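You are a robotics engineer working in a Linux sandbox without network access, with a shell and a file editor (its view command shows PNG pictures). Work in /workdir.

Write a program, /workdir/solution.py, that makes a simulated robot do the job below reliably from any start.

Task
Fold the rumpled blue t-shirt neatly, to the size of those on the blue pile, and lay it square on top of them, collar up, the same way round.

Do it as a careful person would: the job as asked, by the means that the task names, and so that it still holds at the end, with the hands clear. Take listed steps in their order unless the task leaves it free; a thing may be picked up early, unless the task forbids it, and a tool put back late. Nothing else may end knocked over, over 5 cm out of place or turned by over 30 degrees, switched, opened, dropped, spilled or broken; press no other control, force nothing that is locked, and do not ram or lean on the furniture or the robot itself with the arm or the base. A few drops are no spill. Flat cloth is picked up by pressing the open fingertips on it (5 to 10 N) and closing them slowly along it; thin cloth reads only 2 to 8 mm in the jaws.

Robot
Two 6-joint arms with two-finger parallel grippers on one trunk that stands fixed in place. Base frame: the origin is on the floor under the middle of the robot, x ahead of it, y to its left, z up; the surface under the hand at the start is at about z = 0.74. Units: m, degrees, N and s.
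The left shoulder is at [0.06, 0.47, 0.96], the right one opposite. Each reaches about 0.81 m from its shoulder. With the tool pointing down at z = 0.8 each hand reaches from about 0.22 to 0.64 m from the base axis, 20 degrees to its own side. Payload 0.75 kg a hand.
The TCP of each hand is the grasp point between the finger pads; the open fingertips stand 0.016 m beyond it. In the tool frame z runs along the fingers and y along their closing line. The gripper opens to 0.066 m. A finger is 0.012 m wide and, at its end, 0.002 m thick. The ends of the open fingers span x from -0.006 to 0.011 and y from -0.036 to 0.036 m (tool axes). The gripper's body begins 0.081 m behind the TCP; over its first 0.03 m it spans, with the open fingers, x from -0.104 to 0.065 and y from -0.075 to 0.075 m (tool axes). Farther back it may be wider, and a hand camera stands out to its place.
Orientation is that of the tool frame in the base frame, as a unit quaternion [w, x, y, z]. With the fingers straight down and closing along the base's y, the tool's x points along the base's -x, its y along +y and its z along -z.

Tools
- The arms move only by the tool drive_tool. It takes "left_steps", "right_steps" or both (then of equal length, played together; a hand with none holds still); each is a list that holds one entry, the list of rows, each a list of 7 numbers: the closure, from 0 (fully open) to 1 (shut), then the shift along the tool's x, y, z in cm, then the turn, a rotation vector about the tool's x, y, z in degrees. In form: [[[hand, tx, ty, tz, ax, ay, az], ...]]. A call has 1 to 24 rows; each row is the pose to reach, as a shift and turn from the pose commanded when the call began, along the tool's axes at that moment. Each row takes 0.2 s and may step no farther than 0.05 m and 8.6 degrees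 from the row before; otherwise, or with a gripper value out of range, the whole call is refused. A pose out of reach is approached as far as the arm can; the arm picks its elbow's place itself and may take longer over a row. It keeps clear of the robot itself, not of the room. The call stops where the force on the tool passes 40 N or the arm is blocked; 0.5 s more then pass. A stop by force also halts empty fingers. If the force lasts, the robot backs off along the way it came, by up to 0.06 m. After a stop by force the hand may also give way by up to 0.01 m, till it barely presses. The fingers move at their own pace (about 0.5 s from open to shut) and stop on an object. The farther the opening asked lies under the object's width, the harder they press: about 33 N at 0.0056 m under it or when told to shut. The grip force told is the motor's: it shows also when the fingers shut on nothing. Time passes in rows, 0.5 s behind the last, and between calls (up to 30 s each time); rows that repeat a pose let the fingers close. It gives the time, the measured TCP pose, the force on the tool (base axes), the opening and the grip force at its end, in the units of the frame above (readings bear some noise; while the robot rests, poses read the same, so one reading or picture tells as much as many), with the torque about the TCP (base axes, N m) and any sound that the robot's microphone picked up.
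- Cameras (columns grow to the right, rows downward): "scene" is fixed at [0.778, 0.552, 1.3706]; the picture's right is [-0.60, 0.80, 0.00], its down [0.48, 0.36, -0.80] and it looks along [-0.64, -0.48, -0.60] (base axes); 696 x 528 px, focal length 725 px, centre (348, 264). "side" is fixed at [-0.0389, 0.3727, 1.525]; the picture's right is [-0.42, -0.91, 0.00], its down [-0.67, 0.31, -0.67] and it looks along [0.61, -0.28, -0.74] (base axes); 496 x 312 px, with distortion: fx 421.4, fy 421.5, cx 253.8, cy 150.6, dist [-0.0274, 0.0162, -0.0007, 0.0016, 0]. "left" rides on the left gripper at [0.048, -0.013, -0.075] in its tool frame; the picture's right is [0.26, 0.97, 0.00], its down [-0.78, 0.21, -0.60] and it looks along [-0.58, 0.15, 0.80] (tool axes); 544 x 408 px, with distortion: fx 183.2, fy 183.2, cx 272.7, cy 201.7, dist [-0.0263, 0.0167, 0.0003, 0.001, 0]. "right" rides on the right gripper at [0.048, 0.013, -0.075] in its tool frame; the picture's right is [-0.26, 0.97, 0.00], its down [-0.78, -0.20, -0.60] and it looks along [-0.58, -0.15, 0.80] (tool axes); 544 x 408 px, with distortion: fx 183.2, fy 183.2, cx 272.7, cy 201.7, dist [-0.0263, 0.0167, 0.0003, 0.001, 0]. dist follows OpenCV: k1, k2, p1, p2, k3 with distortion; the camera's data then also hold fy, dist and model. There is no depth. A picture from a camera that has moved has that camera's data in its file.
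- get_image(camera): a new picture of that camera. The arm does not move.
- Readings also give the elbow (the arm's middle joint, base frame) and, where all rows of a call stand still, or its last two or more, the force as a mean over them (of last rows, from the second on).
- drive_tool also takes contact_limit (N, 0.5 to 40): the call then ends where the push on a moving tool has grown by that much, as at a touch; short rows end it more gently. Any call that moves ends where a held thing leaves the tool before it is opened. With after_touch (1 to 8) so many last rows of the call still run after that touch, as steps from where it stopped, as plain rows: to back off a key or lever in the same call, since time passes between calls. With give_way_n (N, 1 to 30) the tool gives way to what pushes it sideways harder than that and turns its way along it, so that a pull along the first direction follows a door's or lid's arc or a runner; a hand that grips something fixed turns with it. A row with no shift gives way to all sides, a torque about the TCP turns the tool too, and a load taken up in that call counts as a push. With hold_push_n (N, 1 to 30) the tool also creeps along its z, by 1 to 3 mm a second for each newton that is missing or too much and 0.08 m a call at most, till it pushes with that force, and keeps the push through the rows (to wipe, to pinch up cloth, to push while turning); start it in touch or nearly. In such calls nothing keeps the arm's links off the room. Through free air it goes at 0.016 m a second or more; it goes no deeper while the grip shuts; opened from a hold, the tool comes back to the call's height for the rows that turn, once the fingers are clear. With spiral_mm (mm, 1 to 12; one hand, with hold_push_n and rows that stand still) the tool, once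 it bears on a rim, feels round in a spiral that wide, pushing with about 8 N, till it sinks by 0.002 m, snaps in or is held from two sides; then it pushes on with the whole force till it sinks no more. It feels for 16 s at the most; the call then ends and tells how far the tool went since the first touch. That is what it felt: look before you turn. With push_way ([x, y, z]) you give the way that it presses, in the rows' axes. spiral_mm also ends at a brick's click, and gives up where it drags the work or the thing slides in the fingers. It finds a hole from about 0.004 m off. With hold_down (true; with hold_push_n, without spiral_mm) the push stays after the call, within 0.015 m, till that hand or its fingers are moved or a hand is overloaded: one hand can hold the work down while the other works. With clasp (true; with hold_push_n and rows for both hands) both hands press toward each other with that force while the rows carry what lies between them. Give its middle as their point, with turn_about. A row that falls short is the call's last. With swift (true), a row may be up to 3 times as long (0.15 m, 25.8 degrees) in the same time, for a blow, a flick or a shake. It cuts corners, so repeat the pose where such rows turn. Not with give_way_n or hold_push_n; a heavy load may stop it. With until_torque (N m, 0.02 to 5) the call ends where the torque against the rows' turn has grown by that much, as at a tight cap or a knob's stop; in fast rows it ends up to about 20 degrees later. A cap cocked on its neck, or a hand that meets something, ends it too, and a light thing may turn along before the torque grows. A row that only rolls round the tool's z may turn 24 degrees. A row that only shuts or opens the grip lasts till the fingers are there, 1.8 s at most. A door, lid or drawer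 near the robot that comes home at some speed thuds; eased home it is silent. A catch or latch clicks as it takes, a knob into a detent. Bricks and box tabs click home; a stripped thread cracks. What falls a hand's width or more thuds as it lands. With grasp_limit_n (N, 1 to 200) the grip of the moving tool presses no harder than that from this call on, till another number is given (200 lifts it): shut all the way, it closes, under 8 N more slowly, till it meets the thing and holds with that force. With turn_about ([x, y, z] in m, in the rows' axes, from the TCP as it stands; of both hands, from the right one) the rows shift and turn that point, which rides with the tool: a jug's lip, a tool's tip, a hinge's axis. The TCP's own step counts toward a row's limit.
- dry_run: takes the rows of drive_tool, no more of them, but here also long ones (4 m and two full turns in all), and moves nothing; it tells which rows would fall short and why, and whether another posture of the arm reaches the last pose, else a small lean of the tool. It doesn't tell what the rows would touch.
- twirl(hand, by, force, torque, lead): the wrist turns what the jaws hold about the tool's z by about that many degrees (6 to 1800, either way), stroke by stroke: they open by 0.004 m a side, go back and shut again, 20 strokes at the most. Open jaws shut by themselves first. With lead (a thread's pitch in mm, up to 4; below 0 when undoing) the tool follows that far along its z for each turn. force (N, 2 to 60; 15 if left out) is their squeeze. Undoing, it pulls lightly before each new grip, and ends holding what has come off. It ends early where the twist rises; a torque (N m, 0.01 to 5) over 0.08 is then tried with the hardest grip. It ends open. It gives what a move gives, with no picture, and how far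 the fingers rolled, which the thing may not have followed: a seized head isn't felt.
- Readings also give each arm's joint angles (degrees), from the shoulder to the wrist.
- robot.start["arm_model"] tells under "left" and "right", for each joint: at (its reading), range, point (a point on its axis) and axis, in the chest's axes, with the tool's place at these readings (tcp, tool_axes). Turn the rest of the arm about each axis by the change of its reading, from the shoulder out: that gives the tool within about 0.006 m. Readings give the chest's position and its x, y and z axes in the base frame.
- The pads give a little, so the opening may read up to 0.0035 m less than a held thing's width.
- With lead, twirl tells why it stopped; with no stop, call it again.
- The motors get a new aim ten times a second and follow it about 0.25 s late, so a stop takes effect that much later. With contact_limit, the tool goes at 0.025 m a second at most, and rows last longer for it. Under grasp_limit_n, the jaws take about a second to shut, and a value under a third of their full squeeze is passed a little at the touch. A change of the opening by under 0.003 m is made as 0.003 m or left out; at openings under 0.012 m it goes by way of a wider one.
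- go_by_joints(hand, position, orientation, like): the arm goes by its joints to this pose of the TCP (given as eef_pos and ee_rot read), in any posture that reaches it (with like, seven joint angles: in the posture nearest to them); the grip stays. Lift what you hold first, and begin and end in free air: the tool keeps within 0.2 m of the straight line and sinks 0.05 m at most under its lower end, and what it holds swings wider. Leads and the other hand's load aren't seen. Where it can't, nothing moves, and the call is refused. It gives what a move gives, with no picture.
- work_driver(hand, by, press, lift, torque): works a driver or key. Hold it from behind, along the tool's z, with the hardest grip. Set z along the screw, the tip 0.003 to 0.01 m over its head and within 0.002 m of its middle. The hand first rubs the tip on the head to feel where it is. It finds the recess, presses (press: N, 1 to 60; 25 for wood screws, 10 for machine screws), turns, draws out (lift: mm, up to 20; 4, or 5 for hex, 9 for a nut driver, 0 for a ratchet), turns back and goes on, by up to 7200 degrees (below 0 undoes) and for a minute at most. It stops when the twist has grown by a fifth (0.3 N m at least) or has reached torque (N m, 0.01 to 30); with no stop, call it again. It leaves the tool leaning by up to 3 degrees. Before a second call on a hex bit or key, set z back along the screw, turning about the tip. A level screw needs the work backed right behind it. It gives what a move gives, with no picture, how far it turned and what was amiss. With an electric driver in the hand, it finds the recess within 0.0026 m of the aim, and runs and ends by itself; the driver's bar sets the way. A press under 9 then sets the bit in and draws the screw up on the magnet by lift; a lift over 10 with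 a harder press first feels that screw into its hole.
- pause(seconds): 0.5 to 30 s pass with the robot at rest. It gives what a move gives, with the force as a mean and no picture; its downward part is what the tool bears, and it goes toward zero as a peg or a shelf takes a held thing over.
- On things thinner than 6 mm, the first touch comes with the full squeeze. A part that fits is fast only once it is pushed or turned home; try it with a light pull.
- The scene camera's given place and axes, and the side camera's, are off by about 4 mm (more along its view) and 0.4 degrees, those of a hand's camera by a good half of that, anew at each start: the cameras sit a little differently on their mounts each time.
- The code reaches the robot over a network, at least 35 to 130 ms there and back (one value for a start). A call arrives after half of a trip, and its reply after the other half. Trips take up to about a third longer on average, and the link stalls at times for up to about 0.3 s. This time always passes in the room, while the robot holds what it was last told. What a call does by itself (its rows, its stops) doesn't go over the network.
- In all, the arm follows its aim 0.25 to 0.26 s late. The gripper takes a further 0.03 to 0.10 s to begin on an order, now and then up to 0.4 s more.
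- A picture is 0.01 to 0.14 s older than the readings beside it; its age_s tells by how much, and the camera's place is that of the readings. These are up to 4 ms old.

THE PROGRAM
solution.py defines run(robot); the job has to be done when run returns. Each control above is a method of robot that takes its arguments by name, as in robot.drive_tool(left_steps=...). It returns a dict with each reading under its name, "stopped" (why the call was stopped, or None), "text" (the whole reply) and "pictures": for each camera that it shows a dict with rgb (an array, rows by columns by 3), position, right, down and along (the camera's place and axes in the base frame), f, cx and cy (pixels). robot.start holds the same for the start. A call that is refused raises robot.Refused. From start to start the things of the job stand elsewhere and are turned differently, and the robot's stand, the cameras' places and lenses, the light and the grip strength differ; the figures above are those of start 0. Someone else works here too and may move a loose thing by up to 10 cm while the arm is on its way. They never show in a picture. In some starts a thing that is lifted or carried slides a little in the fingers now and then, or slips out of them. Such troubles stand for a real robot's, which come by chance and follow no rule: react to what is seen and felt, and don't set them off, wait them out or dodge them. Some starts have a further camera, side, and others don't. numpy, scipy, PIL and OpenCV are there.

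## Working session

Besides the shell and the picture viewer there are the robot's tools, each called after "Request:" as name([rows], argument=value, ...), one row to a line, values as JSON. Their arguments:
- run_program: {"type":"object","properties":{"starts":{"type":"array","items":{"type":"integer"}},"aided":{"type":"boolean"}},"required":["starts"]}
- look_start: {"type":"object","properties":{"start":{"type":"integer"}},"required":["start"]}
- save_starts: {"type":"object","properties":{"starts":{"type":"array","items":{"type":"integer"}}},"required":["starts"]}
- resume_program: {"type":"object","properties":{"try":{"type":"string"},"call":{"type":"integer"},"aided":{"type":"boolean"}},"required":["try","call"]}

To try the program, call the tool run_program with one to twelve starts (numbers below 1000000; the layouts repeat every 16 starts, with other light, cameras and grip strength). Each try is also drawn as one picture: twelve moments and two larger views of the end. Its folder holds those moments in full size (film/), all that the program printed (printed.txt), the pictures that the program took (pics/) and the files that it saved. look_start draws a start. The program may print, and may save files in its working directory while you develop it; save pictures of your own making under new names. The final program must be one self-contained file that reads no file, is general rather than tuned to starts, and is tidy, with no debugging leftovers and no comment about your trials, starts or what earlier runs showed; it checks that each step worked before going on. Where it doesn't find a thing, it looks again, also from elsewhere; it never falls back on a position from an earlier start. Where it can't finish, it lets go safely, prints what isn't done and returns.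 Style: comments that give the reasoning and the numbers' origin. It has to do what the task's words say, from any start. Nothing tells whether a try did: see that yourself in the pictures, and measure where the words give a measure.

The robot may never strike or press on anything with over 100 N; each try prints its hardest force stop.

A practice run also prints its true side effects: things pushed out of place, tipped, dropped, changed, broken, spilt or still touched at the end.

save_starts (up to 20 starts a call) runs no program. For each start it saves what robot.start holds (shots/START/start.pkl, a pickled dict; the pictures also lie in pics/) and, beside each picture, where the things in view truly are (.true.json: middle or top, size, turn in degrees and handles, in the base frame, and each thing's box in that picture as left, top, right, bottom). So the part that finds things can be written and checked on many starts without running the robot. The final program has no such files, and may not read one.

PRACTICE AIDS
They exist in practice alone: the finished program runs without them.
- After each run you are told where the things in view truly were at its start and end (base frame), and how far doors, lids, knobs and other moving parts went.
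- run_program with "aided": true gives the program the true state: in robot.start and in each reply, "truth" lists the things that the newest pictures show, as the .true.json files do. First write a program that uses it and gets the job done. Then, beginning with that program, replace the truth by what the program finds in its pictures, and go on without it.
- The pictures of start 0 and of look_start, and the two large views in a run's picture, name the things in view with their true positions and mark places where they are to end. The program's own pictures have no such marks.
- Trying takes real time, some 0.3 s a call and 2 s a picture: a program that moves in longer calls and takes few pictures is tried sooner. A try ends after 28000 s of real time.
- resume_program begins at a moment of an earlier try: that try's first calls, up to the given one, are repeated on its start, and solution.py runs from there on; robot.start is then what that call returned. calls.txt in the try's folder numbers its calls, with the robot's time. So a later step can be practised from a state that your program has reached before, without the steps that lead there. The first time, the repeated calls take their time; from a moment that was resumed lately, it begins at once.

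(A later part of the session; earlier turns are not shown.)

View /workdir/dev/v.png

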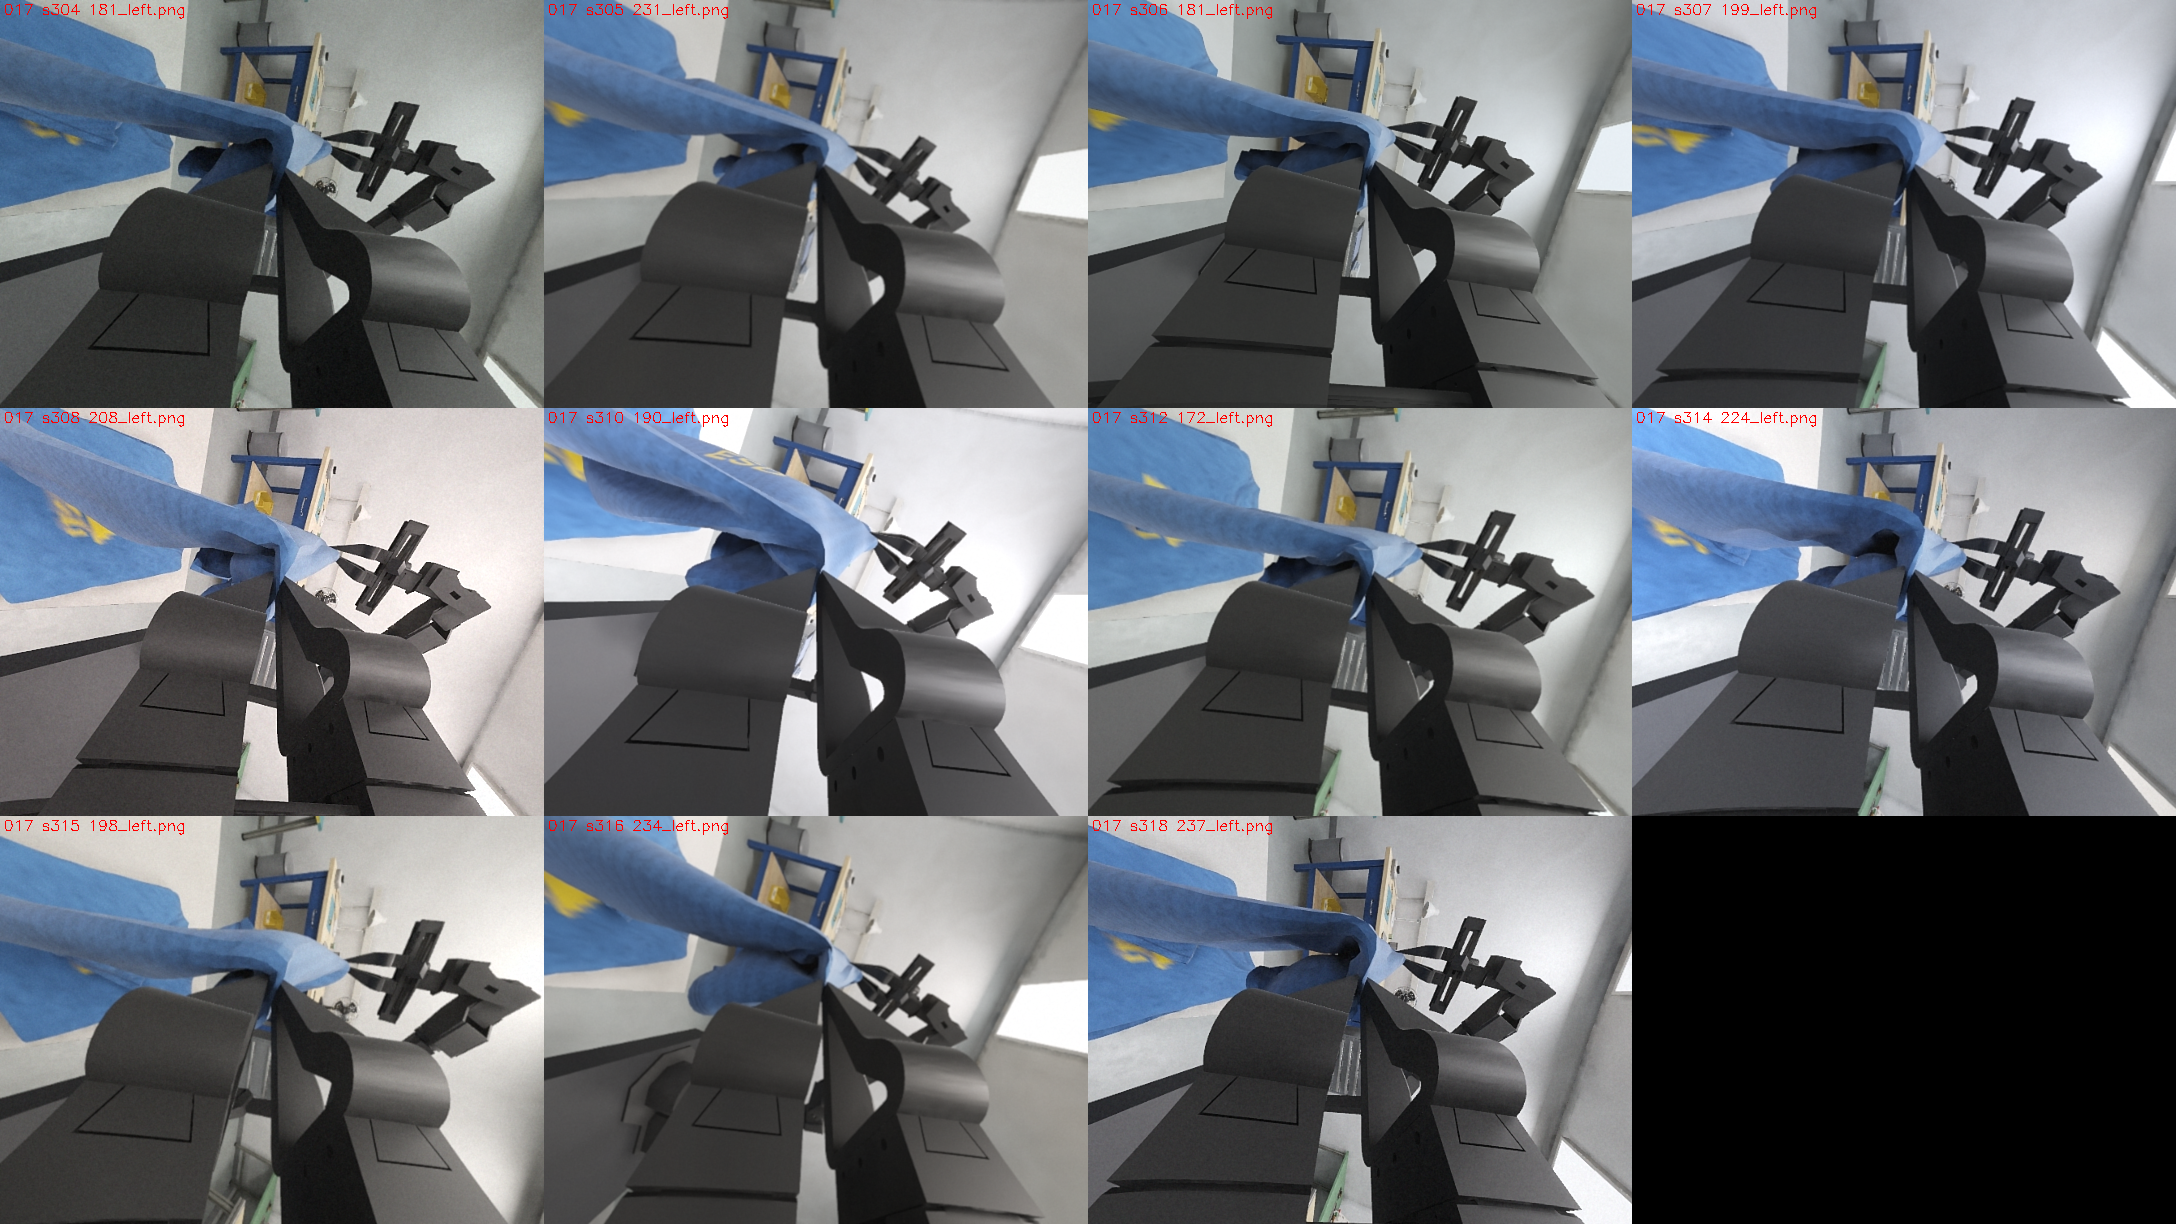

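View /workdir/dev/w.png

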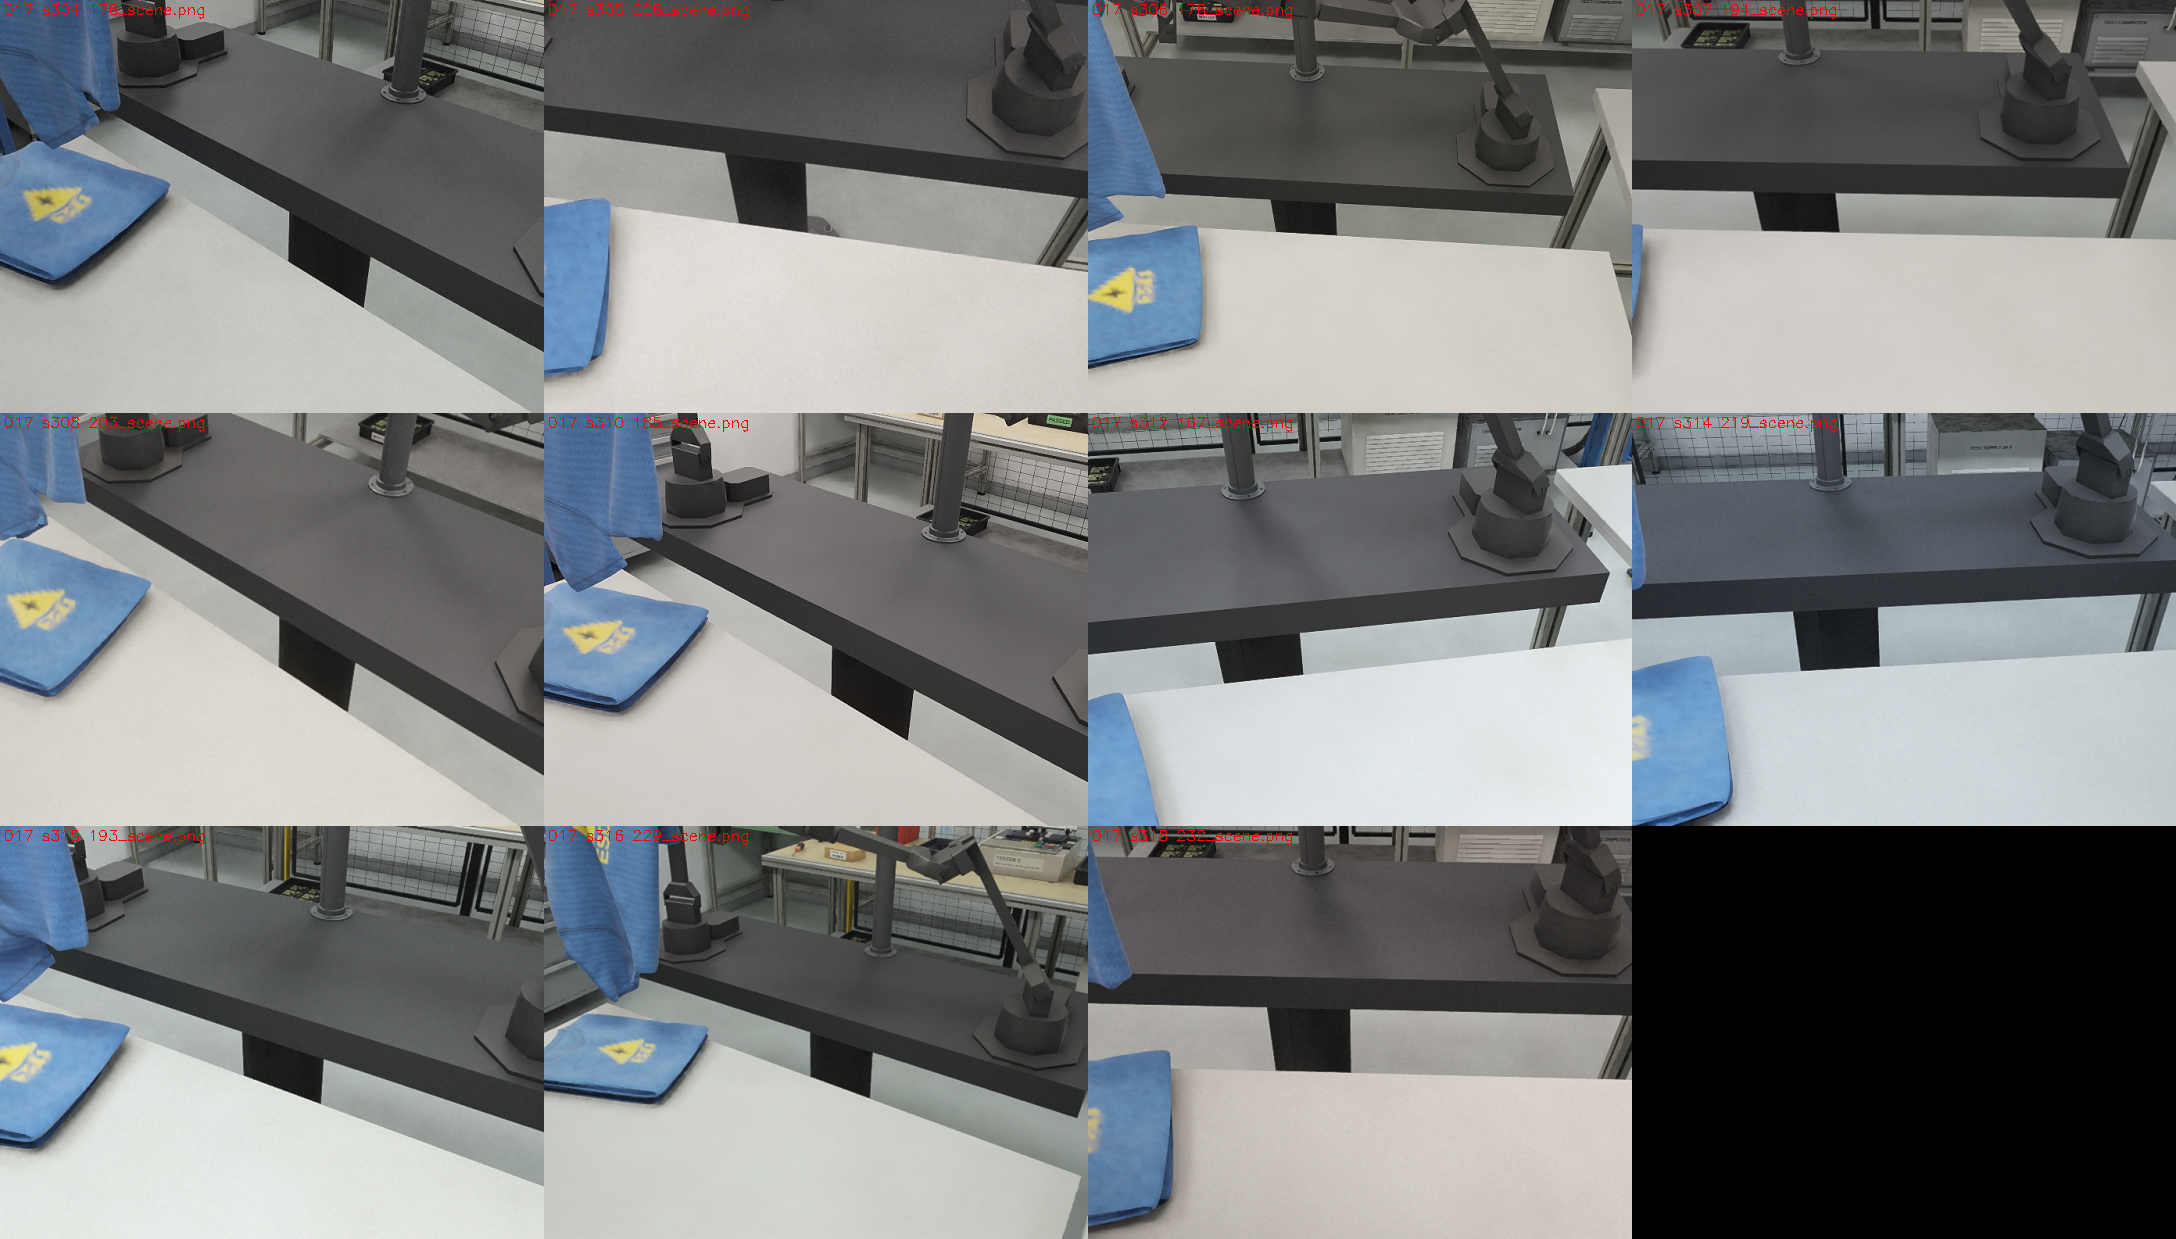

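```bash
cd /workdir; ls; ls src dev; wc -l src/*; cat src/a_head.py src/b_arms.py
```

```text
dev
pics
runs
shots
solution.py
src
start0
dev:
build.sh
cal.py
cur.py
e1.py
e10.py
e11.py
e2.py
e3.py
e4.py
e5.py
e6.py
e7.py
e8.py
e9.py
ev.py
ev2.py
ev3.py
feat.py
fin.py
geo.py
grip0.py
hang.py
hov.py
laid.py
last.py
lay.py
lib0.py
lib1.py
lib2.py
lib3.py
lw.py
m0.png
m1.png
m2.png
m3.png
mock.py
mock2.py
mont.py
mos.py
multi.py
nv.py
old_solution.py
pile.py
ptrace.py
push.py
push2.py
pz.py
sc.py
see.py
seq.py
shape.py
sheet.py
sol_e11.py
src016
stk.py
stk2.py
stk3.py
t1.py
t2.py
t3.py
t4.py
t5.py
tab.py
tv.py
v.png
v2.png
w.png
zoom.py

src:
a_head.py
b_arms.py
build.sh
c_see.py
d_pile.py
e_job.py
z_debug.py
   95 src/a_head.py
  190 src/b_arms.py
    3 src/build.sh
  276 src/c_see.py
  119 src/d_pile.py
  311 src/e_job.py
   59 src/z_debug.py
 1053 total
"""Folds the rumpled blue t-shirt and lays it on the blue pile.

Cloth is shaped here by hanging it from two grips and laying it down, as its own weight smooths it:

1. Lifted by a hem corner and a sleeve, the shirt is drawn out flat, which lays the other shoulder open.
2. Hung by both shoulders, it is laid down hem first and doubled back: it is folded in half, front up.
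3. The pile is pushed round, since the left hand does not reach it where it stands.
4. Hung by the fold (its "foot"), the shirt drops its collar open and gets the pile's length.
5. Hung by the line of its right-hand fold, it is laid on the pile with both sides doubled under.
6. The pile is pushed back to its place.

Before each step the hand cameras look at the table, and what they show decides which step is due.
Units are metres and degrees. "Tip" is the point between the fingertips.
"""
from collections import namedtuple
from contextlib import suppress
from itertools import product

import cv2
import numpy as np
from scipy import ndimage
from scipy.optimize import least_squares
from scipy.spatial.transform import Rotation
from scipy.stats import theilslopes

# The robot and the table, from the task's figures.
TABLE_Z = 0.74
SIDE = {'left': 1, 'right': -1}
SHOULDER = {hand: np.array([0.06, 0.47 * side, 0.96]) for hand, side in SIDE.items()}
TIP = 0.016                 # from the TCP to the fingertips
FULL_GAP = 0.066
UPPER_ARM, FOREARM, HAND = 0.306, 0.300, 0.216      # from the arm model; HAND ends at the tips
STRETCH = 0.80              # the three in line, less what keeps the elbow off its stop
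ELBOW, STRAIGHT = 3, 13     # the elbow's place among the joints, and its reading when about straight
NEAREST_X = 0.275           # nearer than this, a hand on the table meets the robot's platform

# The flat shirt as measured from above: (up, left) from the middle between the two tips of its collar.
SHIRT_LENGTH, SHIRT_WIDTH = 0.672, 0.494
NECKLINE = np.array([(-0.023, 0.0), (-0.019, 0.04), (0.0, 0.07), (-0.019, 0.10), (-0.054, 0.20), (-0.125, 0.38)])
PRINT = np.array([(-0.141, 0.0), (-0.23, 0.0565), (-0.23, -0.0565), (-0.141, 0.0)])    # the yellow triangle
FOOT_GRIP = 0.21            # the fold is held so far to each side, 0.04 m inside the shirt's edges
CLOTH_Z = TABLE_Z + 0.005
PILE_HALF, PILE_TOP = np.array([0.177, 0.137]), 0.78      # half the pile's length and width

# The grid of all views from above; it covers the table with a margin.
CELL = 0.002
GRID_ORIGIN = np.array([0.10, -0.64])
GRID = GRID_ORIGIN + CELL * np.moveaxis(np.indices((450, 720)), 0, -1)


class Setback(Exception):
    """A step has not worked; a fresh look may show how to go on."""


# ---------------------------------------------------------------------------------------------- geometry

def unit(angle):
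    return np.stack([np.cos(np.radians(angle)), np.sin(np.radians(angle))], -1)


def heading(vector):
    return float(np.degrees(np.arctan2(vector[1], vector[0])))


def spin(vectors, angle):
    vectors, (cos, sin) = np.asarray(vectors, float), np.moveaxis(unit(angle), -1, 0)
    return np.stack([cos * vectors[..., 0] - sin * vectors[..., 1], sin * vectors[..., 0] + cos * vectors[..., 1]], -1)


def turn(rotation_vector):
    return Rotation.from_rotvec(np.radians(rotation_vector)).as_matrix()


def rotation_vector(matrix):
    return np.degrees(Rotation.from_matrix(matrix).as_rotvec())


def raised(points, z):
    points = np.asarray(points, float)
    return np.concatenate([points, np.full(points.shape[:-1] + (1,), z)], -1)


class Frame:
    """A place and a heading on the table. For a shirt, `up` points to the collar and `left` to the left of that."""

    def __init__(self, origin, angle):
        self.origin, self.angle = np.array(origin, float), float(angle)

    def at(self, up, left):
        return self.origin + spin(np.stack(np.broadcast_arrays(up, left), -1), self.angle)

    def own(self, points):
        return spin(points - self.origin, -self.angle)


# -------------------------------------------------------------------------------------------------- arms

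# A waypoint; a part left out stays as it is. `rows` is the least number of 0.2 s rows taken to get there.
Way = namedtuple('Way', 'tip axes gap rows', defaults=(None, None, None, 1))


def tool(yaw, lean=0, toward=None):
    """Tool axes: fingers down and closing across `yaw`, then leaned to point `toward` a heading."""
    x, y = unit(yaw if toward is None else toward)
    return turn([lean * y, -lean * x, 0]) @ turn([0, 0, yaw]) @ np.diag([-1.0, 1.0, -1.0])


def bearing(hand, point):
    return heading(np.asarray(point)[:2] - SHOULDER[hand][:2])


def slack(hand, tip, pointing):
    """The room left to the arm's limits for each way of pointing: degrees of a joint, or 2 mm steps of stretch."""
    wrist = tip - HAND * pointing - SHOULDER[hand]
    out, far = np.linalg.norm(wrist[:, :2], axis=1), np.linalg.norm(wrist, axis=1)
    bend = np.arccos(np.clip((UPPER_ARM ** 2 + far ** 2 - FOREARM ** 2) / (2 * UPPER_ARM * far), -1, 1))
    upper = np.arctan2(out, wrist[:, 2]) - bend
    elbow = UPPER_ARM * np.c_[wrist[:, :2] * (np.sin(upper) / out)[:, None], np.cos(upper)]
    pitch = np.arccos(np.clip(np.sum((wrist - elbow) * pointing, 1) / FOREARM, -1, 1))
    # The upper arm stops 81 degrees from the vertical, the wrist 126 degrees from the forearm's line.
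    return np.minimum.reduce([(0.6 - far) * 500, 81.3 - np.degrees(upper), 126 - np.degrees(pitch)])


def reaching(hand, tip, axes, toward=None, room=5):
    """The axes leaned outward (or `toward` a heading) no more than the arm needs to get there."""
    x, y = unit(bearing(hand, tip) if toward is None else toward)
    leaned = turn(np.arange(110)[:, None] * [y, -x, 0]) @ axes
    return leaned[np.argmax(np.minimum(slack(hand, np.asarray(tip), leaned[:, :, 2]), room))]


def pinching(hand, spot, yaw, lean):
    """Tool axes for a pinch, leaned only about the closing line, so that both fingertips meet the table.

    Where that lean does not reach the spot, the hand is first turned toward the arm's own line.
    """
    tip, aside = raised(spot, TABLE_Z - 0.015), (bearing(hand, spot) - yaw + 90) % 180 - 90
    for turned in yaw + aside * np.linspace(0, 1, 16):
        toward = turned if unit(bearing(hand, spot) - turned)[0] > 0 else turned + 180
        axes = reaching(hand, tip, tool(turned, lean, toward), toward, room=3)
        if slack(hand, tip, axes[None, :, 2])[0] >= (3 if axes[2, 2] < -0.85 else np.inf):
            break
    return axes


class Arms:
    """Drives the hands by tip poses in the base frame and watches that they keep what they hold."""

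    def __init__(self, robot):
        self.robot, self.reading = robot, robot.start
        self.aim = {hand: self.pose(hand) for hand in SIDE}
        self.gap = {hand: min(self.width(hand), FULL_GAP) for hand in SIDE}
        self.holding = set()
        self.adrift = set()     # hands whose commanded pose is known only roughly, after a stop or a press

    def pose(self, hand):
        axes = Rotation.from_quat(np.roll(self.reading[hand + '_ee_rot'], -1)).as_matrix()
        return np.array(self.reading[hand + '_eef_pos']) + TIP * axes[:, 2], axes

    def tip(self, hand):
        return self.pose(hand)[0]

    def width(self, hand):
        return self.reading[hand + '_gripper_width']

    def joints(self, hand):
        return list(self.reading[hand + '_joint angles'])

    def lag(self, hand):
        """How far the soft joints have left the tip from its aim."""
        return np.clip(self.tip(hand) - self.aim[hand][0], -0.04, 0.04)

    def empty(self, hand):
        return self.width(hand) < 0.0003    # even a single squeezed layer of cloth reads more

    def clear(self, hand):
        """A waypoint that takes the hand up, clear of what lies on the table."""
        return Way(np.maximum(self.aim[hand][0], [-1, -1, TABLE_Z + 0.14]))

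    def drive(self, paths, **options):
        """One call with rows of (tip, axes, gap) for each hand. Tells whether all rows were run."""
        steps = {}
        for hand, path in paths.items():
            start, start_axes = self.aim[hand]
            steps[hand + '_steps'] = [[
                np.r_[np.clip(1 - gap / FULL_GAP, 0, 1),
                      100 * start_axes.T @ (tip - start - TIP * (axes - start_axes)[:, 2]),
                      rotation_vector(start_axes.T @ axes)].tolist() for tip, axes, gap in path]]
        try:
            self.reading = self.robot.drive_tool(**steps, **options)
        except self.robot.Refused as refusal:
            raise Setback(str(refusal)) from None
        stopped = self.reading['stopped'] or ''
        whole = not stopped and 'out of reach' not in self.reading['text']
        for hand, path in paths.items():
            self.aim[hand] = path[-1][:2] if whole else self.pose(hand)
            self.gap[hand] = path[-1][2]
            if options or not whole or self.joints(hand)[ELBOW] < STRAIGHT:
                self.adrift.add(hand)
        lost = {hand for hand in self.holding if self.empty(hand)}
        if lost:
            self.holding -= lost
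            raise Setback('the shirt has left the %s hand' % ' and the '.join(sorted(lost)))
        if stopped and not options and 'left the tool' not in stopped:     # that is also told of cloth shifting in the jaws
            raise Setback(stopped)
        return whole

    def rows(self, ways, step, offset, lean):
        """Straight rows through the waypoints, within the limits of 0.05 m and 8.6 degrees a row."""
        paths = {hand: [(*self.aim[hand], self.gap[hand])] for hand in ways}
        for stage in zip(*ways.values()):
            ends, count = {}, 1
            for hand, way in zip(ways, stage):
                tip, axes, gap = paths[hand][-1]
                goal = tip if way.tip is None else np.array(way.tip) - offset * self.lag(hand)
                arm = goal - SHOULDER[hand]
                goal = SHOULDER[hand] + arm * min(1, STRETCH / np.linalg.norm(arm))
                goal_axes = axes if way.axes is None else way.axes
                if lean and way.tip is not None:
                    goal_axes = reaching(hand, goal, goal_axes)
                swing = rotation_vector(axes.T @ goal_axes)
                ends[hand] = goal - tip, swing, 0 if way.gap is None else way.gap - gap
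                count = max(count, way.rows, np.linalg.norm(goal - tip) / step, np.linalg.norm(swing) / 8)
            for hand, (shift, swing, opening) in ends.items():
                tip, axes, gap = paths[hand][-1]
                paths[hand] += [(tip + share * shift, axes @ turn(share * swing), gap + share * opening)
                                for share in np.linspace(0, 1, int(np.ceil(count)) + 1)[1:]]
        return {hand: path[1:] for hand, path in paths.items()}

    def move(self, ways, step=0.045, offset=False, lean=True):
        """Runs the hands together through their waypoints; with `offset` they aim off by their present lag."""
        for hand in self.adrift & set(ways):
            if self.tip(hand)[2] > TABLE_Z + 0.02:
                self.anchor(hand)
        paths = self.rows(ways, step, offset, lean)
        for first in range(0, max(map(len, paths.values()), default=0), 24):
            part = {hand: path[first:first + 24] for hand, path in paths.items()}
            if self.drive(part):
                continue
            rest = self.rows({hand: [Way(*path[-1])] for hand, path in part.items()}, step, False, False)
            self.drive({hand: path[:24] for hand, path in rest.items()})
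            for hand, path in part.items():
                if np.linalg.norm(self.aim[hand][0] - path[-1][0]) > 0.03:
                    raise Setback('the %s hand does not reach its place' % hand)
                if first + 24 < len(paths[hand]):
                    self.aim[hand] = path[-1][:2]

    def follow(self, ways, step=0.025):
        """Like move, but truer: joint friction keeps its sign along a path, so each leg makes up for the last one's lag."""
        for stage in zip(*ways.values()):
            self.move({hand: [way] for hand, way in zip(ways, stage)}, step, offset=True)

    def anchor(self, hand):
        """Makes the commanded pose known again: rows are relative to it, while this call is absolute.

        It also bends an elbow back that has passed through straight, from where rows would not get on.
        """
        (tip, axes), like = self.aim[hand], self.joints(hand)
        if like[ELBOW] < STRAIGHT:
            like[ELBOW], tip = 45, tip + 0.02 * (SHOULDER[hand] - tip)
        with suppress(self.robot.Refused):
            self.reading = self.robot.go_by_joints(hand=hand, position=(tip - TIP * axes[:, 2]).tolist(), like=like,
                                                   orientation=np.roll(Rotation.from_matrix(axes).as_quat(), 1).tolist())
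            self.aim[hand] = tip, axes
            self.adrift.discard(hand)

    def close_on_table(self, hands, rows):
        """Presses the open fingertips down with 6 N (the task advises 5 to 10) and shuts them over so many rows."""
        down = np.mean([-self.aim[hand][1][2] for hand in hands], 0)
        paths = self.rows({hand: [Way(rows=5), Way(gap=0, rows=rows)] for hand in hands}, 1, False, False)
        if self.drive(paths, hold_push_n=6, push_way=(down / np.linalg.norm(down)).tolist()):
            for hand in hands:      # the press has taken the aim some 14 mm under the table
                tip, axes = self.aim[hand]
                self.aim[hand] = np.r_[tip[:2], self.tip(hand)[2] - 0.014], axes
        else:                       # the call was stopped midway: an aim under the table keeps up the press
            self.gap.update({hand: max(self.width(hand) - 0.01, 0) for hand in hands})
            self.move({hand: [Way(np.r_[self.aim[hand][0][:2], min(self.tip(hand)[2], CLOTH_Z) - 0.006], gap=0, rows=3)]
                       for hand in hands}, lean=False)

    def release(self, away):
        """Opens the hands just enough to free the cloth, then takes each up and by its (x, y) away."""
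        self.holding -= set(away)
        self.move({hand: [Way(gap=0.03), Way(self.aim[hand][0] + [*shift, 0.025], rows=2),
                          Way(self.aim[hand][0] + [*shift, 0.115])] for hand, shift in away.items()})
```

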